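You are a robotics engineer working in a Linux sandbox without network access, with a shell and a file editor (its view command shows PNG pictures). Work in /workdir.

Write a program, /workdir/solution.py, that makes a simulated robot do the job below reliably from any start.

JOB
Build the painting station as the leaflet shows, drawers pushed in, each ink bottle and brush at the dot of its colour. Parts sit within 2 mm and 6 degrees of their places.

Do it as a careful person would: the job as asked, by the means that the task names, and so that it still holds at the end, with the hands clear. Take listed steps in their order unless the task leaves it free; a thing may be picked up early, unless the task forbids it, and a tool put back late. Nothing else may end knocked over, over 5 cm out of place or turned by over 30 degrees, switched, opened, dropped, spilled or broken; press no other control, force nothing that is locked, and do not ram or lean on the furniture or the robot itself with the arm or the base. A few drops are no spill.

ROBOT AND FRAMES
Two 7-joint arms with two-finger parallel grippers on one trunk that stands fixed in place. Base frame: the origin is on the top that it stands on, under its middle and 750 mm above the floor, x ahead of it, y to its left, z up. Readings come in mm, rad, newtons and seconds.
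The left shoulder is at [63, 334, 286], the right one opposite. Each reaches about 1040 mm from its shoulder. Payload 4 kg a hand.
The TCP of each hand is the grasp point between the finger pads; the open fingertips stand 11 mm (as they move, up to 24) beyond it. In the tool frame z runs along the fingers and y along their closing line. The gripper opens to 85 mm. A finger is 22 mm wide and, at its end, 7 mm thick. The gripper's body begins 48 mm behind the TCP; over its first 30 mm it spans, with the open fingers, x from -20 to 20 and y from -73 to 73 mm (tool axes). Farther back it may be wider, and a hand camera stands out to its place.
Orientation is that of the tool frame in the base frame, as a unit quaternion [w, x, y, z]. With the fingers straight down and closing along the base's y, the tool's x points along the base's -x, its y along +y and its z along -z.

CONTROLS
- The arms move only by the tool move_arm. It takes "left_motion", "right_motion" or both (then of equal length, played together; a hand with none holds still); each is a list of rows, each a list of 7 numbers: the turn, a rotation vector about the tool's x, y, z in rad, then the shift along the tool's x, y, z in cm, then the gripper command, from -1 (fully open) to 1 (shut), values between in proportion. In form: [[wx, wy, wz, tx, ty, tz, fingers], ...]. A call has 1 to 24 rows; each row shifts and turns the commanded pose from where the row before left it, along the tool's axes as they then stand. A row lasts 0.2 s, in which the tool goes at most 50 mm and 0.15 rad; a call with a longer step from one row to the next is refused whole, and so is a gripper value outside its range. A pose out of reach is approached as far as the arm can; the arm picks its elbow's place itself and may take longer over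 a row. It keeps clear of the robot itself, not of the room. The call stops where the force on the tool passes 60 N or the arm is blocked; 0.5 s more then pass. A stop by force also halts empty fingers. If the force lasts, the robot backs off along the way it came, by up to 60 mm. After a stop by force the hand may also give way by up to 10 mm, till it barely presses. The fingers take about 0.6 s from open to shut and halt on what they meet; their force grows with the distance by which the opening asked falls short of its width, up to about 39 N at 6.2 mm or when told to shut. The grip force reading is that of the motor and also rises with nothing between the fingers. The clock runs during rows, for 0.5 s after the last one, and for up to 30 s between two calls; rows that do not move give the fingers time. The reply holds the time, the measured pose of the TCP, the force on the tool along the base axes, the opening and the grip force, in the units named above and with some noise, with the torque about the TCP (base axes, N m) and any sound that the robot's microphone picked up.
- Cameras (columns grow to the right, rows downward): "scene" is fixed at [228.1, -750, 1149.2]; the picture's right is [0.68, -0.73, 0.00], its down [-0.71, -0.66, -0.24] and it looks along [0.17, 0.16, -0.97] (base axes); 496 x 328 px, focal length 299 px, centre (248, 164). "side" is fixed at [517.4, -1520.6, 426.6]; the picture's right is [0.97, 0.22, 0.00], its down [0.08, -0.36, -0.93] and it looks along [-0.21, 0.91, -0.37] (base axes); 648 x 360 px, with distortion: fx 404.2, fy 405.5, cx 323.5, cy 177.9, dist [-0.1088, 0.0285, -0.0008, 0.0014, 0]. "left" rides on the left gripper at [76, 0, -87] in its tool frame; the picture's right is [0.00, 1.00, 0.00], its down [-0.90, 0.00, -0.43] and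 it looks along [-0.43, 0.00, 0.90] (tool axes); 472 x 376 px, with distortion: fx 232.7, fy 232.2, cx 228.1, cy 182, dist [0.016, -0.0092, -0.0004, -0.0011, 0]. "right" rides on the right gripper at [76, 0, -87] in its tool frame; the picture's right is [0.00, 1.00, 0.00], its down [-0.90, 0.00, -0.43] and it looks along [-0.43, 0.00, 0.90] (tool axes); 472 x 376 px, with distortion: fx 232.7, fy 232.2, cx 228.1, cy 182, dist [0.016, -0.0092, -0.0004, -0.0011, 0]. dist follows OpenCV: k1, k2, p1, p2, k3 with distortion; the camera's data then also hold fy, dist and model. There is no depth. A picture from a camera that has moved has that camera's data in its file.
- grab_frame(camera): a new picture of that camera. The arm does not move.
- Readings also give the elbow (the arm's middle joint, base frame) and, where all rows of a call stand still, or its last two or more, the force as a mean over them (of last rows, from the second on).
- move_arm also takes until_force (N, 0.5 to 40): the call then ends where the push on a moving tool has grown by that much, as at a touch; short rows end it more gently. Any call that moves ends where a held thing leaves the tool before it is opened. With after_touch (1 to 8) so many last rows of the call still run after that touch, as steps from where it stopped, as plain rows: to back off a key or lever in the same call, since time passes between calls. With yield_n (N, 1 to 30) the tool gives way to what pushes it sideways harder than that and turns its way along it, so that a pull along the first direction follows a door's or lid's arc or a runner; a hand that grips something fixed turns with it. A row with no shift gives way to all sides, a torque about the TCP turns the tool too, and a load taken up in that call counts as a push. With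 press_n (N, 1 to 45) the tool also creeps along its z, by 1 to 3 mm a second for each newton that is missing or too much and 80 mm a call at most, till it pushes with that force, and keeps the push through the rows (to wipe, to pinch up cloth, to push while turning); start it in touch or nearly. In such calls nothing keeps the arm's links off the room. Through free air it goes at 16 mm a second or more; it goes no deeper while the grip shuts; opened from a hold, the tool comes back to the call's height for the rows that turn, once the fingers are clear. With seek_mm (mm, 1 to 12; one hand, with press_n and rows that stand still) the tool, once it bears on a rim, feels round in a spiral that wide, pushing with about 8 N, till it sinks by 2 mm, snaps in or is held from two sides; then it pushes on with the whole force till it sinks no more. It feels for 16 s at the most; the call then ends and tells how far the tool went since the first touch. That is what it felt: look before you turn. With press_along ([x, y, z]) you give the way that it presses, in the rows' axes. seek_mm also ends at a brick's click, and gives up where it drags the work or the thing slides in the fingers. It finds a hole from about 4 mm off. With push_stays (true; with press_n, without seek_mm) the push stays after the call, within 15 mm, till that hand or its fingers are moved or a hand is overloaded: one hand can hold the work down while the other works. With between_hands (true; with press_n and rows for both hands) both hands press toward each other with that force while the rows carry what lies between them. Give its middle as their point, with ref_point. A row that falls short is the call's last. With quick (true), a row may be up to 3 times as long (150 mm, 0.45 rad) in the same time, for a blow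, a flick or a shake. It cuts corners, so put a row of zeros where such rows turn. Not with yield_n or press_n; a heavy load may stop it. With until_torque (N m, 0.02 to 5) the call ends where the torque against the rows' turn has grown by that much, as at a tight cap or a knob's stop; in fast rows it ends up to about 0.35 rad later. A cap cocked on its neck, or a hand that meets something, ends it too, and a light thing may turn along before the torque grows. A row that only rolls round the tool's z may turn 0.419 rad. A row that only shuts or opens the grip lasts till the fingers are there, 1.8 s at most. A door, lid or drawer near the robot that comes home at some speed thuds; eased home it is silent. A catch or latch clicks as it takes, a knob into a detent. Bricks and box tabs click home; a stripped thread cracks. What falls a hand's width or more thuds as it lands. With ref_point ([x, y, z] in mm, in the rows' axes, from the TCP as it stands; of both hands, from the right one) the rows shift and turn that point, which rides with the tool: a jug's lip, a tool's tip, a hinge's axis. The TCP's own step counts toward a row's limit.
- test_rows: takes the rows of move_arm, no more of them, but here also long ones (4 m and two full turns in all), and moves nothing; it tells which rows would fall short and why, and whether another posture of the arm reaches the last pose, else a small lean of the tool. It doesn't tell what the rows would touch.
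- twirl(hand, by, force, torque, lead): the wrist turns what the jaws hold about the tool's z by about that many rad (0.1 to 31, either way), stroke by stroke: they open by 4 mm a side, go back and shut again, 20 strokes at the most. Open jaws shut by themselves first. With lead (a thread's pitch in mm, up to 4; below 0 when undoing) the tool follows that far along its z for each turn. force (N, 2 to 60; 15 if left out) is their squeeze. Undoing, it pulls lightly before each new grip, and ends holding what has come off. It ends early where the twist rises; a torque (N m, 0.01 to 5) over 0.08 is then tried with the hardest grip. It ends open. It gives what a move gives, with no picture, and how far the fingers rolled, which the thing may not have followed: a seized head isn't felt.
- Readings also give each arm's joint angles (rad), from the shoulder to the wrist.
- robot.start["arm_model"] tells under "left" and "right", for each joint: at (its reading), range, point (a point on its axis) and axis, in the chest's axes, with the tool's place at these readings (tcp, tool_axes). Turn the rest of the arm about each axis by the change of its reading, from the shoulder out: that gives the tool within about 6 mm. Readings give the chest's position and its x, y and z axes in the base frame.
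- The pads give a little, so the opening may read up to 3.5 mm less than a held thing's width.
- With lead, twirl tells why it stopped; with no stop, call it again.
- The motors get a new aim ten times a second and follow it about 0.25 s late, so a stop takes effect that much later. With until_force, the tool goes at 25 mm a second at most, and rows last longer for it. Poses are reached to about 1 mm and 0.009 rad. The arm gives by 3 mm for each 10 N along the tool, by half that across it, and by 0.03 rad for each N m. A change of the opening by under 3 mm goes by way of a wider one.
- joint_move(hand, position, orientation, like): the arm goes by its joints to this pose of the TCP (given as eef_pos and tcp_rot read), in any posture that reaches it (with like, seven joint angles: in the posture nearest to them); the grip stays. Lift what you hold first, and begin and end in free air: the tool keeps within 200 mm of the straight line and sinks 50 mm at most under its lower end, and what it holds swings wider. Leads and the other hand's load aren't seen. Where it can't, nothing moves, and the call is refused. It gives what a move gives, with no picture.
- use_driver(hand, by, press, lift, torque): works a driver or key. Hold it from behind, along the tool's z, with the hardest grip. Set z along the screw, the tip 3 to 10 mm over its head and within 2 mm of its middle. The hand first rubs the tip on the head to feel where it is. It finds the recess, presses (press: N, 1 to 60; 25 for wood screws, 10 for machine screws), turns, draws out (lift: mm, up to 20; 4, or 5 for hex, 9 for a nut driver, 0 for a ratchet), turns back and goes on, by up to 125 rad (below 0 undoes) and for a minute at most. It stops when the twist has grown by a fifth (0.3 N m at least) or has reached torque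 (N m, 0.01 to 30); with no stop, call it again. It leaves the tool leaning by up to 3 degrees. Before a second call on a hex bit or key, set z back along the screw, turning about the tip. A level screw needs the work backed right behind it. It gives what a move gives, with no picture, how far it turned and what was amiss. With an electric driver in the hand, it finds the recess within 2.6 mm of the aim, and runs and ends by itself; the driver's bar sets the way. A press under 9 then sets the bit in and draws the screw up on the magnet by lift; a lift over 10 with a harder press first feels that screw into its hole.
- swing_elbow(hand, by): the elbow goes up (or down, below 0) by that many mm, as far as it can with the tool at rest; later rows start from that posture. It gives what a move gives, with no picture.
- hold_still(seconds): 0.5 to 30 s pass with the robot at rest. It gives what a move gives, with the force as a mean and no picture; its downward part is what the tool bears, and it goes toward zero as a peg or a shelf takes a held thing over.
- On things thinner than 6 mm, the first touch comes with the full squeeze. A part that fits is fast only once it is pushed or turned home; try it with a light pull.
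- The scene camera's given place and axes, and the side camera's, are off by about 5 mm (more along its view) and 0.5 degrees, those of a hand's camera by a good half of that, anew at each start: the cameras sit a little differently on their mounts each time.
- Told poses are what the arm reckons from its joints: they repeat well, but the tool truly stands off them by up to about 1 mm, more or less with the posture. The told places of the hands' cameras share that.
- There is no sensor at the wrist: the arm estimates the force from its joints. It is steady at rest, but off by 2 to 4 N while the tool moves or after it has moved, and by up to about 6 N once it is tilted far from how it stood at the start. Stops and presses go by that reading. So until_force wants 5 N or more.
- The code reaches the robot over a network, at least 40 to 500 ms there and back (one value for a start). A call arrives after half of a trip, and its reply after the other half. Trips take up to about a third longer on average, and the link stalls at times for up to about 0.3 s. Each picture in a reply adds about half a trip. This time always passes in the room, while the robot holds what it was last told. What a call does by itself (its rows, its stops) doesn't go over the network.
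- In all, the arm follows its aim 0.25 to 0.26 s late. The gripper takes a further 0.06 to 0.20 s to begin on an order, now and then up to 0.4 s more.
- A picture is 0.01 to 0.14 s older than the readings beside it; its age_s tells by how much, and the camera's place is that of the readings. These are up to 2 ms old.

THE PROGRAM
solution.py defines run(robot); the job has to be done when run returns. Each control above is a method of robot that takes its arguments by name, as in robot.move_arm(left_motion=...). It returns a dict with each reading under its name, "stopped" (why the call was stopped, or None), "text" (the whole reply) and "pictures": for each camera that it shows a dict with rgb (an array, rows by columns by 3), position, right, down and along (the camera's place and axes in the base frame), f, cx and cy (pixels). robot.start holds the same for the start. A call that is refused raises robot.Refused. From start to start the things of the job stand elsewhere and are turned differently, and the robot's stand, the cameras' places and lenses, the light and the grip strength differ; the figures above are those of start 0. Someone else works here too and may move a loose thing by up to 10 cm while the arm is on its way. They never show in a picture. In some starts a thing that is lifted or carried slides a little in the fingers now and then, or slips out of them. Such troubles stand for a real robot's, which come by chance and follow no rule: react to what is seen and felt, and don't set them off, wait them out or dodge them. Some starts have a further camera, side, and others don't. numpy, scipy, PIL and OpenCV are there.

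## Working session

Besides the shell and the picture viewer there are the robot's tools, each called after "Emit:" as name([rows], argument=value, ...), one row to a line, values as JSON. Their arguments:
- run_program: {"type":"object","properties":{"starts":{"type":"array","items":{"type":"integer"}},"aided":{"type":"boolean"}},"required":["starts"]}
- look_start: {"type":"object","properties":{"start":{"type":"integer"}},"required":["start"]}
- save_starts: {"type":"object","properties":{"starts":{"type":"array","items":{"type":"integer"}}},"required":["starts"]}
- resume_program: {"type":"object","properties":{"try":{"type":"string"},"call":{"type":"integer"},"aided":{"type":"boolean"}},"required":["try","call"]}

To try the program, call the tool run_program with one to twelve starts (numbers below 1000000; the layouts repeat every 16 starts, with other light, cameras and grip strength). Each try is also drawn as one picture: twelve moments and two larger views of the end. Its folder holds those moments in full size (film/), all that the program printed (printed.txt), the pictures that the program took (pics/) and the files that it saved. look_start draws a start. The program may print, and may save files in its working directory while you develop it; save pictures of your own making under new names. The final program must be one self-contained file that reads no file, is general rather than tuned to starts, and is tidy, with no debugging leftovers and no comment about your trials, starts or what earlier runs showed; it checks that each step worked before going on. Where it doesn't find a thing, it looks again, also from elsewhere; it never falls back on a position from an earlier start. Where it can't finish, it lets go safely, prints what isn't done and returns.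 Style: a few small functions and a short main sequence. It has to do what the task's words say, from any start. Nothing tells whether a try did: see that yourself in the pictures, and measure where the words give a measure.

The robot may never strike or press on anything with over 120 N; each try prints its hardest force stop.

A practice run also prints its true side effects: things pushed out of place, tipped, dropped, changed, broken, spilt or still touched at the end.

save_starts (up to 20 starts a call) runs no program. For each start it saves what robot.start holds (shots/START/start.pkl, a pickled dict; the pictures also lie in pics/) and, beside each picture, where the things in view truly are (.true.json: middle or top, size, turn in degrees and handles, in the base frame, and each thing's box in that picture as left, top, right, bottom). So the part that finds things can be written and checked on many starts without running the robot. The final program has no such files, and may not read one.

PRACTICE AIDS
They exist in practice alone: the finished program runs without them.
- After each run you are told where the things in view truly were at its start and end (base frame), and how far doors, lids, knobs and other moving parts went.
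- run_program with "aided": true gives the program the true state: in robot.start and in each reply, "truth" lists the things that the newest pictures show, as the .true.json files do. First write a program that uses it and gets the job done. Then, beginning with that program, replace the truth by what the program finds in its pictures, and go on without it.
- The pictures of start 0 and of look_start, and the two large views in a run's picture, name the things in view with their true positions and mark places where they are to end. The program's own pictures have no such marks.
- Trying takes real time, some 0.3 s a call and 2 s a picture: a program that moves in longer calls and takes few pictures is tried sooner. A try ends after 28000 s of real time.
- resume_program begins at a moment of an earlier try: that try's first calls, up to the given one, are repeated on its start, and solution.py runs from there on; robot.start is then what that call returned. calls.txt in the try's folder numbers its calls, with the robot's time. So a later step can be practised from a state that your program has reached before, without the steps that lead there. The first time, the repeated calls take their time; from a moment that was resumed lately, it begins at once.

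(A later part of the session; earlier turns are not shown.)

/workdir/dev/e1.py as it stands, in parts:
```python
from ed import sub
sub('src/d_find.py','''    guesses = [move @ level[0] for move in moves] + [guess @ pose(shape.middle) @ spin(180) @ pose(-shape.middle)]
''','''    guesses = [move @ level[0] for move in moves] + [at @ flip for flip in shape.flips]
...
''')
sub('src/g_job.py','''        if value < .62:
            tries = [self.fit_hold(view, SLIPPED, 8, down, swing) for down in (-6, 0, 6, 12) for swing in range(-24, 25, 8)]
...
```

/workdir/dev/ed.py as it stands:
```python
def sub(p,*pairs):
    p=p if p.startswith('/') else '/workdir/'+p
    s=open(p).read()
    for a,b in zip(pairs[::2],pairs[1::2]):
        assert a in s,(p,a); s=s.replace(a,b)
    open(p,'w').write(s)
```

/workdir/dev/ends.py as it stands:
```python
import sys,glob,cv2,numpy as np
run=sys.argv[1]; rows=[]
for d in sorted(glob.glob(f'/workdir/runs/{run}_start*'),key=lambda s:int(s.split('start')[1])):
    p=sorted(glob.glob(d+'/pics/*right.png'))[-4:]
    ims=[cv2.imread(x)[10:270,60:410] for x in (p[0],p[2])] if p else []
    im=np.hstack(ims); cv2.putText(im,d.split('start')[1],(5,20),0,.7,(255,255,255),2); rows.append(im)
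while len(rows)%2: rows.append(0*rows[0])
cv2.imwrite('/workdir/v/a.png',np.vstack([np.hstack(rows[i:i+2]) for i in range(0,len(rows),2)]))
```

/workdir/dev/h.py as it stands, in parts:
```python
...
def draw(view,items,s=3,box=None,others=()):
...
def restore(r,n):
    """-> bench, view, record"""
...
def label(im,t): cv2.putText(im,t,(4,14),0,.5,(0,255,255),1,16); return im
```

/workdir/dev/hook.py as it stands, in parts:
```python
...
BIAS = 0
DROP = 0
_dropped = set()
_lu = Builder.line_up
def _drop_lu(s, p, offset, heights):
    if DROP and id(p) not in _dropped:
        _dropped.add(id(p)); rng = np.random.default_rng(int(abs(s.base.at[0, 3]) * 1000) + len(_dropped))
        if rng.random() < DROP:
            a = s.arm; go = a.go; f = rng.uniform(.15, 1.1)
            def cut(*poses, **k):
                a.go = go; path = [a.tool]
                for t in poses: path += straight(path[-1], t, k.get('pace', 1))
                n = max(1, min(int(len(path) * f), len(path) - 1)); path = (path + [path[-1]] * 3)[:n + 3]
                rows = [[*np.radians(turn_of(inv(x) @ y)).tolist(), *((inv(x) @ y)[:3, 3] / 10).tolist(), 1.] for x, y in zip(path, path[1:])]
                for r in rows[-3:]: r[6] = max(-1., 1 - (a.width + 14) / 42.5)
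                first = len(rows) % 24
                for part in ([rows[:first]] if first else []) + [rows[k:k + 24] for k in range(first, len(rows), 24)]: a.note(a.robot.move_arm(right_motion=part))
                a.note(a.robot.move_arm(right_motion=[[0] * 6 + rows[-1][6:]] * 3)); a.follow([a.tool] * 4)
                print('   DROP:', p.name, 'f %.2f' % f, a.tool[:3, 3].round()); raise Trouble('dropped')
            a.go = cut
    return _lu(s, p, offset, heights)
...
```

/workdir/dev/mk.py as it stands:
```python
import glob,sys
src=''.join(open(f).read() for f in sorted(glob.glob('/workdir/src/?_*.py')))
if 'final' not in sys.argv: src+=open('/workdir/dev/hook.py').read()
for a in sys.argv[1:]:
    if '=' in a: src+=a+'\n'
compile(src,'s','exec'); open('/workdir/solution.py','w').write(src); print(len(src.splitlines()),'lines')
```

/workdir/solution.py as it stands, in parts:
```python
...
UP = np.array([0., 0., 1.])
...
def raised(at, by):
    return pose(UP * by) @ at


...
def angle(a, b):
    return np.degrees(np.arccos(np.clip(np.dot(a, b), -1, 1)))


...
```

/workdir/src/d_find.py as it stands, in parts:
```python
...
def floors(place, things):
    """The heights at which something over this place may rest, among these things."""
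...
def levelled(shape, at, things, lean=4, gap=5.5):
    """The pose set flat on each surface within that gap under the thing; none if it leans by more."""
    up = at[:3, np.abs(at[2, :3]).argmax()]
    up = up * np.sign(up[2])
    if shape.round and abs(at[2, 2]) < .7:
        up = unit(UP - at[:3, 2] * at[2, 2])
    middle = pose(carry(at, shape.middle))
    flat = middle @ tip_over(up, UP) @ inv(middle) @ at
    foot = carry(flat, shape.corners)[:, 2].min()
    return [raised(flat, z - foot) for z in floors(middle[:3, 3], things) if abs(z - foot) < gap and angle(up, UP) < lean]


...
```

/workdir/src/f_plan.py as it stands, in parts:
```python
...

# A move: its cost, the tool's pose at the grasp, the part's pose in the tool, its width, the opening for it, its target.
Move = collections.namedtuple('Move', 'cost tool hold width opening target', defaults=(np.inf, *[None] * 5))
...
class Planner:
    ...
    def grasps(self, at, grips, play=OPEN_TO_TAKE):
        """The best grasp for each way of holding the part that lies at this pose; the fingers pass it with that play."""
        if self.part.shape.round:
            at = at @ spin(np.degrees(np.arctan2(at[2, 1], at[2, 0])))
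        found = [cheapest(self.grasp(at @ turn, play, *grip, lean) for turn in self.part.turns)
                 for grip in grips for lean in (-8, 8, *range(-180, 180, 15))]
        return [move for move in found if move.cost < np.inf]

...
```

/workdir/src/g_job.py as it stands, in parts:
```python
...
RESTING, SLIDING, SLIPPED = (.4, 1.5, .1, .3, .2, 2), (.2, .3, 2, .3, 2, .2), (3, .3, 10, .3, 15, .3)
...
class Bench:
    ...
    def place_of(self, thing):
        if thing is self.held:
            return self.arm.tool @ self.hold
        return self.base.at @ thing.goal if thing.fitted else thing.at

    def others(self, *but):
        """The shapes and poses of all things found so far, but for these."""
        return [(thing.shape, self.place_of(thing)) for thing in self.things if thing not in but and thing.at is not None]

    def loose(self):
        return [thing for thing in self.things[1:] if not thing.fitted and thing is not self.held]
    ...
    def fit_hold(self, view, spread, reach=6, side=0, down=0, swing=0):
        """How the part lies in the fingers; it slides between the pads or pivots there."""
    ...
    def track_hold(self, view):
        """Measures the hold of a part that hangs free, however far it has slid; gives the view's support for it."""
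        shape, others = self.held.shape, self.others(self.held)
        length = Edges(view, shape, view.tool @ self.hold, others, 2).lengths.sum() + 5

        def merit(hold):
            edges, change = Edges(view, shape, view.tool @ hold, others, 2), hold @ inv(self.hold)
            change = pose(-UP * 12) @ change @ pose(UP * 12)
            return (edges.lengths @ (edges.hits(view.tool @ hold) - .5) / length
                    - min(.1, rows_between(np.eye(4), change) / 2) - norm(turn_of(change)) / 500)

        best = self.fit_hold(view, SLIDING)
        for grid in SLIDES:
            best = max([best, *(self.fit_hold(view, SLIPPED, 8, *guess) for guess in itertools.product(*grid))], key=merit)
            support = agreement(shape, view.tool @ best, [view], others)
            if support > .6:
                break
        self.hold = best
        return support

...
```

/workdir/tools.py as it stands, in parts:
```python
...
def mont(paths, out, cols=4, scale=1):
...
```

```bash
cd /workdir; cat > /tmp/e5.py <<'E'
from ed import sub
sub('src/d_find.py',
'''    return [raised(flat, z - foot) for z in floors(middle[:3, 3], things) if abs(z - foot) < gap and angle(up, UP) < lean]
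''','''    heights = floors(middle[:3, 3], things) if angle(up, UP) < lean else []
    return [raised(flat, z - foot) for z in heights if abs(z - foot) < gap]
''')
sub('src/f_plan.py',
"# A move: its cost, the tool's pose at the grasp, the part's pose in the tool, its width, the opening for it, its target.",
"# Cost, the tool's pose at the grasp, the part's pose in the tool, its width, the opening for it, and its target.",
'"""The best grasp for each way of holding the part that lies at this pose; the fingers pass it with that play."""',
'"""The best grasp for each way of holding the part at this pose; the fingers pass it with that play."""')
sub('src/g_job.py',
"""        return [(thing.shape, self.place_of(thing)) for thing in self.things if thing not in but and thing.at is not None]
""","""        return [(thing.shape, self.place_of(thing)) for thing in self.things
                if thing not in but and thing.at is not None]
""",
"""            best = max([best, *(self.fit_hold(view, SLIPPED, 8, *guess) for guess in itertools.product(*grid))], key=merit)
""","""            holds = [self.fit_hold(view, SLIPPED, 8, *guess) for guess in itertools.product(*grid)]
            best = max([best, *holds], key=merit)
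""")
sub('dev/hook.py',"DROP = 0\n","DROP = 0\nONLY = ''\n","if rng.random() < DROP:","if rng.random() < DROP and ONLY in p.name:")
E
PYTHONPATH=dev python /tmp/e5.py; python dev/mk.py DROP=0.65 "ONLY='brush'"; tail -3 solution.py; rm -rf dev/src_024; cp -r src dev/src_024
```

```text
1637 lines
    print('end, real', round(_t.time() - t0), 'cpu', round(_t.process_time()))
DROP=0.65
ONLY='brush'
```

Emit:
run_program(starts=[112,113,115,118,119,121,124,126], aided=true)

```text
start 112: the program ran to its end; ended at 2902 s after 900 calls; force stops 0; side effects: none; picture: runs/024_start112/film.png
truly, at the start (base frame, mm): station base middle [246.0, -572.0, 21.0], turned 106.0 degrees; station upright middle [195.0, -880.0, 40.0], turned 90.0 degrees; station upright middle [195.0, -835.0, 40.0], turned 90.0 degrees; station upright middle [195.0, -790.0, 40.0], turned 90.0 degrees; bottle deck middle [426.0, -574.0, 15.0], turned -16.0 degrees; little drawer middle [237.0, -1042.0, 15.0], turned -69.0 degrees; little drawer middle [290.0, -789.0, 24.0], turned 88.0 degrees; rail post middle [270.0, -410.0, 43.0], turned 90.0 degrees; rail post middle [270.0, -350.0, 43.0], turned 90.0 degrees; brush rail middle [391.0, -416.0, 14.0], turned 69.0 degrees; water pot middle [340.0, -277.0, 29.0], turned 159.0 degrees; yellow ink bottle middle [462.0, -779.0, 45.0], turned 147.0 degrees; orange ink bottle middle [400.0, -319.0, 45.0], turned -35.0 degrees; purple ink bottle middle [465.0, -998.0, 10.0], turned 175.0 degrees; teal ink bottle middle [495.0, -821.0, 36.0], turned 137.0 degrees; red mop brush middle [185.0, -321.0, 94.0], turned 90.0 degrees
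truly, at the end (base frame, mm): station base middle [246.0, -572.0, 21.0], turned 106.0 degrees; station upright middle [229.0, -573.0, 40.0], turned 106.0 degrees; station upright middle [261.0, -685.0, 40.0], turned 106.0 degrees; station upright middle [245.0, -629.0, 40.0], turned 106.0 degrees; bottle deck middle [245.0, -629.0, 62.0], turned 106.0 degrees; little drawer middle [243.0, -600.0, 40.0], turned 106.0 degrees; little drawer middle [259.0, -655.0, 40.0], turned 106.0 degrees; rail post middle [209.0, -552.0, 47.0], turned 23.0 degrees; rail post middle [186.0, -471.0, 47.0], turned 72.0 degrees; brush rail middle [198.0, -512.0, 74.0], turned 106.0 degrees; water pot middle [247.0, -497.0, 39.0], turned -169.0 degrees; yellow ink bottle middle [252.0, -670.0, 96.0], turned -152.0 degrees; orange ink bottle middle [245.0, -647.0, 96.0], turned 7.0 degrees; purple ink bottle middle [236.0, -614.0, 96.0], turned 75.0 degrees; teal ink bottle middle [230.0, -591.0, 96.0], turned -121.0 degrees; red mop brush middle [299.0, -328.0, 13.0], turned 92.0 degrees

start 113: the program ran to its end; ended at 998 s after 454 calls; force stops 0; side effects: none; picture: runs/024_start113/film.png
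truly, at the start (base frame, mm): station base middle [275.0, -600.0, 21.0], turned 90.0 degrees; station upright middle [195.0, -880.0, 40.0], turned 90.0 degrees; station upright middle [195.0, -835.0, 40.0], turned 90.0 degrees; station upright middle [195.0, -790.0, 40.0], turned 90.0 degrees; bottle deck middle [409.0, -627.0, 15.0], turned -121.0 degrees; little drawer middle [301.0, -990.0, 15.0], turned 85.0 degrees; little drawer middle [305.0, -789.0, 24.0], turned -74.0 degrees; rail post middle [270.0, -410.0, 43.0], turned 90.0 degrees; rail post middle [270.0, -350.0, 43.0], turned 90.0 degrees; brush rail middle [381.0, -415.0, 14.0], turned 18.0 degrees; water pot middle [207.0, -256.0, 29.0], turned -12.0 degrees; yellow ink bottle middle [423.0, -808.0, 45.0], turned 175.0 degrees; orange ink bottle middle [399.0, -305.0, 45.0], turned -9.0 degrees; purple ink bottle middle [379.0, -912.0, 45.0], turned -50.0 degrees; teal ink bottle middle [451.0, -875.0, 45.0], turned -131.0 degrees; red mop brush middle [185.0, -321.0, 94.0], turned 90.0 degrees
truly, at the end (base frame, mm): station base middle [274.0, -600.0, 21.0], turned 90.0 degrees; station upright middle [258.0, -654.0, 40.0], turned 90.0 degrees; station upright middle [258.0, -712.0, 40.0], turned 90.0 degrees; station upright middle [258.0, -595.0, 40.0], turned 90.0 degrees; bottle deck middle [258.0, -654.0, 62.0], turned 90.0 degrees; little drawer middle [265.0, -624.0, 40.0], turned 90.0 degrees; little drawer middle [265.0, -683.0, 40.0], turned 90.0 degrees; rail post middle [245.0, -485.0, 47.0], turned 56.0 degrees; rail post middle [245.0, -569.0, 47.0], turned 175.0 degrees; brush rail middle [245.0, -528.0, 74.0], turned 90.0 degrees; water pot middle [297.0, -527.0, 39.0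], turned -26.0 degrees; yellow ink bottle middle [253.0, -694.0, 96.0], turned -123.0 degrees; orange ink bottle middle [253.0, -670.0, 96.0], turned -179.0 degrees; purple ink bottle middle [254.0, -637.0, 96.0], turned -32.0 degrees; teal ink bottle middle [254.0, -612.0, 96.0], turned -114.0 degrees; red mop brush middle [245.0, -543.0, 99.0], turned -167.0 degrees

start 115: the program ran to its end; ended at 750 s after 360 calls; force stops 0; side effects: none; picture: runs/024_start115/film.png
truly, at the start (base frame, mm): station base middle [326.0, -587.0, 21.0], turned 91.0 degrees; station upright middle [249.0, -868.0, 40.0], turned 91.0 degrees; station upright middle [249.0, -823.0, 40.0], turned 91.0 degrees; station upright middle [248.0, -778.0, 40.0], turned 91.0 degrees; bottle deck middle [481.0, -595.0, 15.0], turned 91.0 degrees; little drawer middle [365.0, -927.0, 24.0], turned 161.0 degrees; little drawer middle [333.0, -765.0, 24.0], turned -4.0 degrees; rail post middle [319.0, -397.0, 43.0], turned 91.0 degrees; rail post middle [318.0, -337.0, 43.0], turned 91.0 degrees; brush rail middle [448.0, -461.0, 14.0], turned 124.0 degrees; water pot middle [499.0, -231.0, 29.0], turned 48.0 degrees; yellow ink bottle middle [465.0, -710.0, 45.0], turned 89.0 degrees; orange ink bottle middle [426.0, -241.0, 45.0], turned -59.0 degrees; purple ink bottle middle [490.0, -918.0, 45.0], turned -84.0 degrees; teal ink bottle middle [439.0, -782.0, 45.0], turned -72.0 degrees; red mop brush middle [233.0, -309.0, 94.0], turned 91.0 degrees
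truly, at the end (base frame, mm): station base middle [326.0, -587.0, 21.0], turned 91.0 degrees; station upright middle [310.0, -583.0, 40.0], turned -89.0 degrees; station upright middle [311.0, -699.0, 40.0], turned 91.0 degrees; station upright middle [311.0, -641.0, 40.0], turned 91.0 degrees; bottle deck middle [311.0, -642.0, 62.0], turned 91.0 degrees; little drawer middle [317.0, -613.0, 40.0], turned 91.0 degrees; little drawer middle [318.0, -670.0, 40.0], turned 91.0 degrees; rail post middle [296.0, -558.0, 47.0], turned 170.0 degrees; rail post middle [295.0, -473.0, 47.0], turned 75.0 degrees; brush rail middle [296.0, -515.0, 74.0], turned 91.0 degrees; water pot middle [348.0, -515.0, 39.0], turned 81.0 degrees; yellow ink bottle middle [306.0, -683.0, 96.0], turned -31.0 degrees; orange ink bottle middle [305.0, -658.0, 96.0], turned 124.0 degrees; purple ink bottle middle [305.0, -625.0, 96.0], turned -78.0 degrees; teal ink bottle middle [305.0, -601.0, 96.0], turned -55.0 degrees; red mop brush middle [296.0, -531.0, 99.0], turned 33.0 degrees

start 118: the program ran to its end; ended at 2277 s after 711 calls; force stops 0; side effects: none; picture: runs/024_start118/film.png
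truly, at the start (base frame, mm): station base middle [233.0, -648.0, 21.0], turned 66.0 degrees; station upright middle [191.0, -910.0, 40.0], turned 89.0 degrees; station upright middle [192.0, -865.0, 40.0], turned 89.0 degrees; station upright middle [192.0, -820.0, 40.0], turned 89.0 degrees; bottle deck middle [432.0, -726.0, 15.0], turned -2.0 degrees; little drawer middle [283.0, -908.0, 24.0], turned -149.0 degrees; little drawer middle [310.0, -827.0, 24.0], turned 89.0 degrees; rail post middle [274.0, -441.0, 43.0], turned 89.0 degrees; rail post middle [276.0, -381.0, 43.0], turned 89.0 degrees; brush rail middle [362.0, -422.0, 14.0], turned 163.0 degrees; water pot middle [199.0, -300.0, 29.0], turned -173.0 degrees; yellow ink bottle middle [470.0, -821.0, 45.0], turned -50.0 degrees; orange ink bottle middle [431.0, -280.0, 45.0], turned -108.0 degrees; purple ink bottle middle [390.0, -906.0, 45.0], turned 79.0 degrees; teal ink bottle middle [446.0, -871.0, 45.0], turned 44.0 degrees; red mop brush middle [191.0, -350.0, 94.0], turned 89.0 degrees
truly, at the end (base frame, mm): station base middle [233.0, -648.0, 21.0], turned 66.0 degrees; station upright middle [173.0, -745.0, 40.0], turned 66.0 degrees; station upright middle [196.0, -692.0, 40.0], turned 66.0 degrees; station upright middle [220.0, -638.0, 40.0], turned 66.0 degrees; bottle deck middle [196.0, -692.0, 62.0], turned 67.0 degrees; little drawer middle [191.0, -721.0, 40.0], turned 67.0 degrees; little drawer middle [214.0, -668.0, 40.0], turned 66.0 degrees; rail post middle [217.0, -609.0, 47.0], turned -164.0 degrees; rail post middle [251.0, -532.0, 47.0], turned -13.0 degrees; brush rail middle [234.0, -571.0, 74.0], turned 67.0 degrees; water pot middle [282.0, -592.0,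 39.0], turned 113.0 degrees; yellow ink bottle middle [176.0, -728.0, 96.0], turned 74.0 degrees; orange ink bottle middle [185.0, -705.0, 96.0], turned -151.0 degrees; purple ink bottle middle [199.0, -674.0, 96.0], turned 84.0 degrees; teal ink bottle middle [208.0, -652.0, 96.0], turned -131.0 degrees; red mop brush middle [228.0, -586.0, 99.0], turned -50.0 degrees

start 119: the program ran to its end; ended at 821 s after 381 calls; force stops 0; side effects: none; picture: runs/024_start119/film.png
truly, at the start (base frame, mm): station base middle [199.0, -627.0, 21.0], turned -94.0 degrees; station upright middle [195.0, -880.0, 40.0], turned 90.0 degrees; station upright middle [195.0, -835.0, 40.0], turned 90.0 degrees; station upright middle [195.0, -790.0, 40.0], turned 90.0 degrees; bottle deck middle [392.0, -641.0, 15.0], turned 89.0 degrees; little drawer middle [359.0, -948.0, 24.0], turned 161.0 degrees; little drawer middle [329.0, -785.0, 24.0], turned -29.0 degrees; rail post middle [270.0, -410.0, 43.0], turned 90.0 degrees; rail post middle [270.0, -350.0, 43.0], turned 90.0 degrees; brush rail middle [469.0, -441.0, 14.0], turned 109.0 degrees; water pot middle [363.0, -488.0, 29.0], turned 12.0 degrees; yellow ink bottle middle [479.0, -710.0, 45.0], turned 130.0 degrees; orange ink bottle middle [482.0, -278.0, 45.0], turned -34.0 degrees; purple ink bottle middle [496.0, -845.0, 36.0], turned -137.0 degrees; teal ink bottle middle [400.0, -808.0, 45.0], turned 49.0 degrees; red mop brush middle [185.0, -321.0, 94.0], turned 90.0 degrees
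truly, at the end (base frame, mm): station base middle [199.0, -627.0, 21.0], turned -94.0 degrees; station upright middle [223.0, -517.0, 40.0], turned 86.0 degrees; station upright middle [219.0, -575.0, 40.0], turned 86.0 degrees; station upright middle [215.0, -632.0, 40.0], turned 86.0 degrees; bottle deck middle [220.0, -575.0, 62.0], turned -94.0 degrees; little drawer middle [210.0, -603.0, 40.0], turned -94.0 degrees; little drawer middle [214.0, -546.0, 40.0], turned -94.0 degrees; rail post middle [227.0, -659.0, 47.0], turned 5.0 degrees; rail post middle [221.0, -743.0, 47.0], turned 26.0 degrees; brush rail middle [224.0, -702.0, 74.0], turned -94.0 degrees; water pot middle [172.0, -698.0, 39.0], turned 93.0 degrees; yellow ink bottle middle [228.0, -535.0, 96.0], turned -107.0 degrees; orange ink bottle middle [226.0, -559.0, 96.0], turned -148.0 degrees; purple ink bottle middle [224.0, -593.0, 96.0], turned -125.0 degrees; teal ink bottle middle [222.0, -617.0, 96.0], turned 25.0 degrees; red mop brush middle [226.0, -685.0, 99.0], turned -37.0 degrees

start 121: the program ran to its end; ended at 1951 s after 686 calls; force stops 0; side effects: none; picture: runs/024_start121/film.png
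truly, at the start (base frame, mm): station base middle [299.0, -539.0, 21.0], turned -89.0 degrees; station upright middle [197.0, -860.0, 40.0], turned 90.0 degrees; station upright middle [197.0, -815.0, 40.0], turned 90.0 degrees; station upright middle [197.0, -770.0, 40.0], turned 90.0 degrees; bottle deck middle [432.0, -590.0, 15.0], turned 90.0 degrees; little drawer middle [322.0, -952.0, 22.0], turned 142.0 degrees; little drawer middle [299.0, -813.0, 24.0], turned 119.0 degrees; rail post middle [272.0, -390.0, 43.0], turned 90.0 degrees; rail post middle [272.0, -330.0, 43.0], turned 90.0 degrees; brush rail middle [425.0, -362.0, 14.0], turned -76.0 degrees; water pot middle [438.0, -207.0, 25.0], turned -6.0 degrees; yellow ink bottle middle [470.0, -717.0, 45.0], turned 78.0 degrees; orange ink bottle middle [337.0, -318.0, 45.0], turned 9.0 degrees; purple ink bottle middle [391.0, -939.0, 45.0], turned -14.0 degrees; teal ink bottle middle [443.0, -786.0, 45.0], turned 129.0 degrees; red mop brush middle [187.0, -301.0, 94.0], turned 90.0 degrees
truly, at the end (base frame, mm): station base middle [300.0, -539.0, 21.0], turned -90.0 degrees; station upright middle [316.0, -485.0, 40.0], turned -89.0 degrees; station upright middle [315.0, -427.0, 40.0], turned 90.0 degrees; station upright middle [316.0, -543.0, 40.0], turned -89.0 degrees; bottle deck middle [316.0, -485.0, 62.0], turned -90.0 degrees; little drawer middle [309.0, -456.0, 40.0], turned -90.0 degrees; little drawer middle [309.0, -514.0, 40.0], turned -89.0 degrees; rail post middle [331.0, -653.0, 47.0], turned -68.0 degrees; rail post middle [330.0, -569.0, 47.0], turned 23.0 degrees; brush rail middle [330.0, -611.0, 74.0], turned -90.0 degrees; water pot middle [278.0, -611.0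, 39.0], turned -67.0 degrees; yellow ink bottle middle [321.0, -444.0, 96.0], turned 72.0 degrees; orange ink bottle middle [321.0, -469.0, 96.0], turned 53.0 degrees; purple ink bottle middle [322.0, -503.0, 96.0], turned 11.0 degrees; teal ink bottle middle [322.0, -527.0, 96.0], turned 152.0 degrees; red mop brush middle [331.0, -595.0, 99.0], turned -59.0 degrees

start 124: the program ran to its end; ended at 1060 s after 412 calls; force stops 0; side effects: none; picture: runs/024_start124/film.png
truly, at the start (base frame, mm): station base middle [291.0, -522.0, 21.0], turned 123.0 degrees; station upright middle [249.0, -821.0, 40.0], turned 90.0 degrees; station upright middle [249.0, -776.0, 40.0], turned 90.0 degrees; station upright middle [249.0, -731.0, 40.0], turned 90.0 degrees; bottle deck middle [500.0, -574.0, 15.0], turned -91.0 degrees; little drawer middle [286.0, -889.0, 24.0], turned -89.0 degrees; little drawer middle [366.0, -736.0, 24.0], turned 90.0 degrees; rail post middle [323.0, -351.0, 43.0], turned 90.0 degrees; rail post middle [323.0, -291.0, 43.0], turned 90.0 degrees; brush rail middle [520.0, -321.0, 14.0], turned 120.0 degrees; water pot middle [484.0, -417.0, 29.0], turned 102.0 degrees; yellow ink bottle middle [510.0, -728.0, 45.0], turned -155.0 degrees; orange ink bottle middle [500.0, -221.0, 45.0], turned -19.0 degrees; purple ink bottle middle [379.0, -883.0, 45.0], turned -42.0 degrees; teal ink bottle middle [379.0, -797.0, 45.0], turned -134.0 degrees; red mop brush middle [238.0, -262.0, 94.0], turned 90.0 degrees
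truly, at the end (base frame, mm): station base middle [292.0, -522.0, 21.0], turned 123.0 degrees; station upright middle [339.0, -625.0, 40.0], turned 123.0 degrees; station upright middle [307.0, -577.0, 40.0], turned 123.0 degrees; station upright middle [276.0, -528.0, 40.0], turned 123.0 degrees; bottle deck middle [307.0, -577.0, 62.0], turned 123.0 degrees; little drawer middle [297.0, -549.0, 40.0], turned 123.0 degrees; little drawer middle [329.0, -598.0, 40.0], turned 123.0 degrees; rail post middle [204.0, -443.0, 47.0], turned 89.0 degrees; rail post middle [250.0, -514.0, 47.0], turned -12.0 degrees; brush rail middle [228.0, -478.0, 74.0], turned 123.0 degrees; water pot middle [272.0, -450.0, 39.0], turned 147.0 degrees; yellow ink bottle middle [325.0, -615.0, 96.0], turned 80.0 degrees; orange ink bottle middle [312.0, -594.0, 96.0], turned -12.0 degrees; purple ink bottle middle [294.0, -565.0, 96.0], turned 122.0 degrees; teal ink bottle middle [281.0, -546.0, 96.0], turned 100.0 degrees; red mop brush middle [236.0, -492.0, 99.0], turned -14.0 degrees

start 126: the program ran to its end; ended at 1779 s after 637 calls; force stops 0; side effects: none; picture: runs/024_start126/film.png
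truly, at the start (base frame, mm): station base middle [303.0, -583.0, 21.0], turned 43.0 degrees; station upright middle [239.0, -862.0, 40.0], turned 89.0 degrees; station upright middle [240.0, -817.0, 40.0], turned 89.0 degrees; station upright middle [241.0, -773.0, 40.0], turned 89.0 degrees; bottle deck middle [485.0, -633.0, 15.0], turned -105.0 degrees; little drawer middle [336.0, -905.0, 24.0], turned 68.0 degrees; little drawer middle [350.0, -813.0, 24.0], turned -147.0 degrees; rail post middle [325.0, -394.0, 43.0], turned 89.0 degrees; rail post middle [326.0, -334.0, 43.0], turned 89.0 degrees; brush rail middle [294.0, -236.0, 14.0], turned 148.0 degrees; water pot middle [434.0, -334.0, 29.0], turned 88.0 degrees; yellow ink bottle middle [449.0, -747.0, 45.0], turned 119.0 degrees; orange ink bottle middle [496.0, -277.0, 45.0], turned 147.0 degrees; purple ink bottle middle [482.0, -987.0, 10.0], turned -2.0 degrees; teal ink bottle middle [449.0, -837.0, 45.0], turned 139.0 degrees; red mop brush middle [242.0, -303.0, 94.0], turned 89.0 degrees
truly, at the end (base frame, mm): station base middle [303.0, -583.0, 21.0], turned 43.0 degrees; station upright middle [253.0, -609.0, 40.0], turned 43.0 degrees; station upright middle [211.0, -648.0, 40.0], turned -137.0 degrees; station upright middle [295.0, -569.0, 40.0], turned 43.0 degrees; bottle deck middle [254.0, -609.0, 62.0], turned 43.0 degrees; little drawer middle [236.0, -633.0, 40.0], turned 43.0 degrees; little drawer middle [279.0, -593.0, 40.0], turned 43.0 degrees; rail post middle [366.0, -483.0, 47.0], turned -105.0 degrees; rail post middle [305.0, -540.0, 47.0], turned 179.0 degrees; brush rail middle [336.0, -512.0, 74.0], turned 43.0 degrees; water pot middle [371.0, -549.0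, 39.0], turned 123.0 degrees; yellow ink bottle middle [220.0, -633.0, 96.0], turned -148.0 degrees; orange ink bottle middle [238.0, -617.0, 96.0], turned 83.0 degrees; purple ink bottle middle [263.0, -593.0, 96.0], turned -152.0 degrees; teal ink bottle middle [281.0, -577.0, 96.0], turned -153.0 degrees; red mop brush middle [323.0, -523.0, 99.0], turned -76.0 degrees
```

```bash
cd /workdir; cp dev/final_023.py /tmp/keep.py; for s in 112 113 115 118 119 121 124 126; do echo "== $s"; grep -E "DROP|Stopped|GAVE|Traceback|end, real|^\[[^]]*\] [a-z ]+: " runs/024_start$s/log.txt | grep -v "   \(search\|found\|slid\|put\|text\|feel\|stopped\):" | sed 's/^\[\([0-9]*\) [^]]*\]/\1/' | awk '{n=$1; $1=""; if($0==p){c++}else{if(p!="")print f,p,(c>1?"x"c:""); p=$0;c=1;f=n}} END{print f,p}' | cut -c1-130; done
```

```text
== 112
101  orange bottle: it has shifted in the fingers x2
132  DROP: red brush f 0.19 [ 206. -332. 209.] 
132  red brush: dropped 
144  red brush: no grip reaches it x9
212  GAVE UP: the red brush could not be fitted 
214  DROP: blue brush f 1.07 [ 209. -514. 234.] 
214  blue brush: dropped 
226  blue brush: the blue brush was not found x7
324  GAVE UP: the blue brush could not be fitted 
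360  Stopped: the blue brush was not found. Not done: red brush, blue brush. 
360  end, real 5409 cpu 1744
== 113
89  orange bottle: the arm was stopped (stopped in row 11 (right hand): the held thing left the tool; the commanded pose is now th
110  teal bottle: it has shifted in the fingers x4
124  DROP: red brush f 0.71 [ 254. -469. 224.] 
124  red brush: dropped 
134  red brush: the arm was stopped (stopped in row 3 (right hand): the held thing left the tool; the commanded pose is now the me
156  end, real 1738 cpu 284
== 115
110  DROP: red brush f 0.55 [ 312. -408. 201.] 
110  red brush: dropped 
132  end, real 1362 cpu 190
== 118
115  DROP: red brush f 0.74 [ 254. -500. 223.] 
115  red brush: dropped 
125  red brush: it did not go in x2
155  DROP: blue brush f 0.84 [ 232. -538. 223.] 
155  blue brush: dropped 
167  blue brush: no grip reaches it x7
239  GAVE UP: the blue brush could not be fitted 
275  Stopped: the station did not pass its check. Not done: blue brush. 
275  end, real 4824 cpu 1675
== 119
35  deck: it is not in the fingers 
136  end, real 1477 cpu 192
== 121
119  DROP: red brush f 0.63 [ 330. -457. 275.] 
119  red brush: dropped 
157  blue brush: the blue brush was not found x8
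241  GAVE UP: the blue brush could not be fitted 
261  Stopped: the blue brush was not found. Not done: blue brush. 
261  end, real 4324 cpu 1484
== 124
114  DROP: red brush f 0.46 [ 265. -351. 235.] 
114  red brush: dropped 
121  red brush: it has shifted in the fingers x2
148  end, real 1917 cpu 343
== 126
28  upright: the arm was stopped (stopped in row 11 (right hand): the held thing left the tool; the commanded pose is now the meas
136  DROP: blue brush f 0.90 [ 354. -499. 234.] 
136  blue brush: dropped 
150  blue brush: the arm was stopped (stopped in row 3 (right hand): the held thing left the tool; the commanded pose is now the m
160  blue brush: no grip reaches it x4
181  blue brush: it is not in the fingers 
193  blue brush: no grip reaches it 
193  GAVE UP: the blue brush could not be fitted 
229  Stopped: the station did not pass its check. Not done: blue brush. 
229  end, real 3131 cpu 676
```

```bash
cd /workdir; python dev/mk.py final >/dev/null; p(){ awk -v a=$2 -v b=$3 '{n=substr($1,2)+0} n>=a&&n<=b' runs/024_start$1/log.txt | grep -v " goal \| hold \|joint_move\|hold_still" | cut -c1-150; echo; }; p 112 132 150; p 112 213 227; p 118 115 170; p 121 117 158; p 126 136 185
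```

```text
[132 998s c359]    DROP: red brush f 0.19 [ 206. -332.  209.]
[132 998s c359] red brush: dropped
[132 1002s c361]    search: red brush
[136 1020s c369]    found: [ 299. -327.   10.] [1. 0. 0.] err 3
[136 1020s c369]    search: red brush
[140 1066s c377]    found: [ 299. -327.   10.] [1. 0. 0.] err 3
[140 1066s c377]    search: red brush
[144 1083s c385]    found: [ 298. -327.   10.] [1. 0. 0.] err 3
[144 1083s c385] red brush: no grip reaches it
[145 1095s c389]    plan blue brush [ 185.7 -369.5   12.2] score 0.89 cost 3.1 tilt 30/30
[146 1106s c393]    put: away
[146 1106s c393]    relay
[148 1134s c403]    search: red brush

[213 1511s c554]    plan blue brush [ 297.7 -860.4   12.6] score 0.77 cost 8.0 tilt 45/45
[214 1545s c562]    DROP: blue brush f 1.07 [ 209. -514.  234.]
[214 1545s c562] blue brush: dropped
[214 1548s c564]    search: blue brush
[226 1629s c589] blue brush: the blue brush was not found
[226 1662s c591]    search: blue brush

[115 698s c306]       text: heard: thud
[115 701s c308]    DROP: red brush f 0.74 [ 254. -500.  223.]
[115 701s c308] red brush: dropped
[115 704s c310]    search: red brush
[119 721s c318]    found: [ 312. -417.   14.] [ 0.7  0.7 -0.1] err 2
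[120 756s c320]    plan red brush [ 257.2 -477.2   13.3] score 0.75 cost 10.9 tilt 45/45
[124 799s c334]    slid: [-0.8  0.1  0. ] [-0.1 -1.3 -0.1] agree 0.68
[124 805s c335]    seat [-0.62 -1.03  7.77] [-0.3 -0.2 -0. ] True
[125 805s c336]    seat [-0.9  -1.42  6.95] [-0.5  0.1  0.1] True
[125 805s c336] red brush: it did not go in
[127 814s c342]    slid: [ 0.8  0.1 -0. ] [-0.1  1.  -0. ] agree 0.80
[128 818s c344]    slid: [-1.2  0.2  1. ] [-0.1 -1.2 -0.1] agree 0.69
[128 824s c345]    seat [-1.29 -1.09  5.66] [-0.   0.5 -0.2] True
[129 824s c346]    seat [-0.25 -1.09  4.76] [-0.3 -0.3 -0.2] True
[129 824s c346] red brush: it did not go in
[129 827s c348]    relay
[130 850s c352]    slid: [ 1.2 -0.1 -0.6] [0. 2. 0.] agree 0.77
[132 884s c360]    plan red brush [ 309.2 -846.1   12.4] score 0.77 cost 8.1 tilt 45/45
[136 924s c373]    seat [ 0.81 -1.1  -0.29] [-0.3 -0.2 -0.3] True
[137 924s c374]    seat [ 0.04 -0.45 -0.25] [-0.4  0.5 -0.2] True
[138 928s c377]    sits [-2.61 -0.2  -0.48] [ 0.1 -1.6  0. ] 0.85 False 
[142 949s c387]    sits [-1.91  0.17 -0.25] [-0.5  1.5  0. ] 0.46 False red brush
[142 949s c387]    search: red brush
[146 967s c395]    found: [ 227. -588.   98.] [-0. -0.  1.] err 1
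[147 1000s c397]    plan red brush [ 228.3 -585.2   13.7] score 0.84 cost 2.9 tilt 26/30
[151 1045s c412]    seat [-0.27 -0.82 -0.96] [-0.   0.3 -0.1] True
[152 1045s c413]    seat [-2.76 -0.64 -0.91] [0.1 1.6 0. ] True
[153 1049s c416]    sits [-0.9  -0.37  0.04] [0.3 0.2 0. ] 0.78 True 
[153 1049s c416] blue brush
[154 1056s c418]    plan blue brush [ 190.4 -399.1   11.5] score 0.85 cost 3.1 tilt 30/30
[155 1075s c424]       text: heard: thud
[155 1078s c426]    DROP: blue brush f 0.84 [ 232. -538.  223.]
[155 1078s c426] blue brush: dropped
[155 1082s c428]    search: blue brush
[159 1098s c436]    found: [ 172. -597.   12.] [-0.6 -0.8 -0. ] err ?
[159 1098s c436]    search: blue brush
[163 1148s c446]    found: [ 172. -596.   14.] [-0.6 -0.8 -0. ] err ?
[163 1148s c446]    search: blue brush
[167 1192s c454]    found: [ 199. -563.   13.] [ 0.6  0.8 -0. ] err ?
[167 1192s c454] blue brush: no grip reaches it
[167 1226s c456]    search: blue brush

[117 671s c327]    sits [0.49 1.57 0.09] [-0.3  0.2  0.1] 0.83 True 
[117 671s c327] red brush
[118 677s c329]    plan red brush [ 186.7 -300.6   11.3] score 0.89 cost 3.1 tilt 30/30
[119 690s c334]       text: heard: thud
[119 693s c336]    DROP: red brush f 0.63 [ 330. -457.  275.]
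[119 693s c336] red brush: dropped
[119 696s c338]    search: red brush
[123 715s c348]    found: [ 270. -377.   23.] [-0.3 -0.9  0.1] err 1
[124 749s c350]    plan red brush [ 296.3 -301.5   11.4] score 0.86 cost 13.2 tilt 23/15
[125 781s c355]    put: away
[125 781s c355]    relay
[127 841s c365]       text: right hand out of reach, approached as far as the arm can: row 17 (row 17: joint 6 at its end (1 is at the shoulder); shor
[128 843s c367]    plan red brush [ 272.8 -788.6   12.4] score 0.79 cost 8.8 tilt 45/45
[132 880s c380]    seat [1.51 0.78 0.96] [ 0.2 -0.2  0.1] True
[133 880s c381]    seat [-0.12  0.38  0.39] [-0.1  0.1  0. ] True
[134 883s c384]    sits [0.13 0.51 0.21] [0.2 0.1 0. ] 0.87 True 
[134 883s c384] blue brush
[135 888s c386]    plan blue brush [ 186.9 -348.1   11.6] score 0.91 cost 3.1 tilt 30/30
[139 919s c398]    seat [1.09 1.06 0.58] [-0.1 -0.1 -0.2] False
[140 919s c399]    seat [1.14 0.74 0.54] [-0.1 -0.4 -0.2] False
[141 923s c402]    sits [ 2.35 -0.86 -0.2 ] [-0.2  0.7  0. ] 0.86 False 
[145 938s c410]    sits [ 1.52 -0.9  -0.36] [-0.  -1.4 -0.1] 0.53 False blue brush
[145 938s c410]    search: blue brush
[157 1014s c437] blue brush: the blue brush was not found
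[157 1047s c439]    search: blue brush

[136 982s c389]       text: heard: thud
[136 985s c391]    DROP: blue brush f 0.90 [ 354. -499.  234.]
[136 985s c391] blue brush: dropped
[136 988s c393]    search: blue brush
[148 1075s c423]    found: [ 162. -452.    8.] [-0.4 -0.9 -0.1] err ?
[149 1106s c425]    plan blue brush [ 193.1 -378.    12.6] score 0.90 cost 10.9 tilt 36/60
[150 1127s c431]       stopped: stopped in row 3 (right hand): the held thing left the tool; the commanded pose is now the measured one
[150 1127s c431] blue brush: the arm was stopped (stopped in row 3 (right hand): the held thing left the tool; the commanded pose is now the measured 
[150 1131s c433]    search: blue brush
[154 1145s c441]    found: [ 160. -452.    7.] [-0.4 -0.9 -0.1] err ?
[155 1177s c446]    search: blue brush
[159 1192s c454]    found: [ 160. -452.    7.] [-0.4 -0.9 -0.1] err ?
[159 1192s c454]    plan blue brush [ 191.3 -377.2   13. ] score 0.70 cost 12.2 tilt 37/60
[160 1212s c459] blue brush: no grip reaches it
[160 1217s c461]    search: blue brush
[164 1234s c469]    found: [ 160. -452.    6.] [-0.4 -0.9 -0.1] err ?
[165 1257s c474] blue brush: no grip reaches it
[165 1262s c476]    search: blue brush
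[169 1279s c484]    found: [ 160. -452.    7.] [-0.4 -0.9 -0.1] err ?
[170 1305s c489] blue brush: no grip reaches it
[170 1309s c491]    search: blue brush
[174 1326s c499]    found: [ 160. -452.    7.] [-0.4 -0.9 -0.1] err ?
[175 1369s c504] blue brush: no grip reaches it
[175 1374s c506]    search: blue brush
[179 1391s c514]    found: [ 160. -452.    7.] [-0.4 -0.9 -0.1] err ?
[181 1424s c523] blue brush: it is not in the fingers
[181 1428s c525]    search: blue brush
[185 1443s c533]    found: [ 165. -451.    4.] [-0.3 -1.   0. ] err ?
[185 1443s c533]    search: blue brush
```

```bash
cd /workdir/dev; python - <<'E'
from h import *
ims=[]
for r,ns in (('024_start121',(141,143,146)),('024_start112',(136,137,138)),('024_start112',(214,215,216)),('024_start118',(159,160,161))):
    for n in ns:
        b,v,d=restore(r,n); ims.append(label(draw(v,[(t.shape,b.place_of(t)) for t in b.parts[14:] if t.at is not None],2,others=b.others())[20:520,150:790].copy(),f"{r} {n} {d['tag']}"))
mont(ims,'/workdir/v/a.png',3)
E
```

```text
(no output)
```

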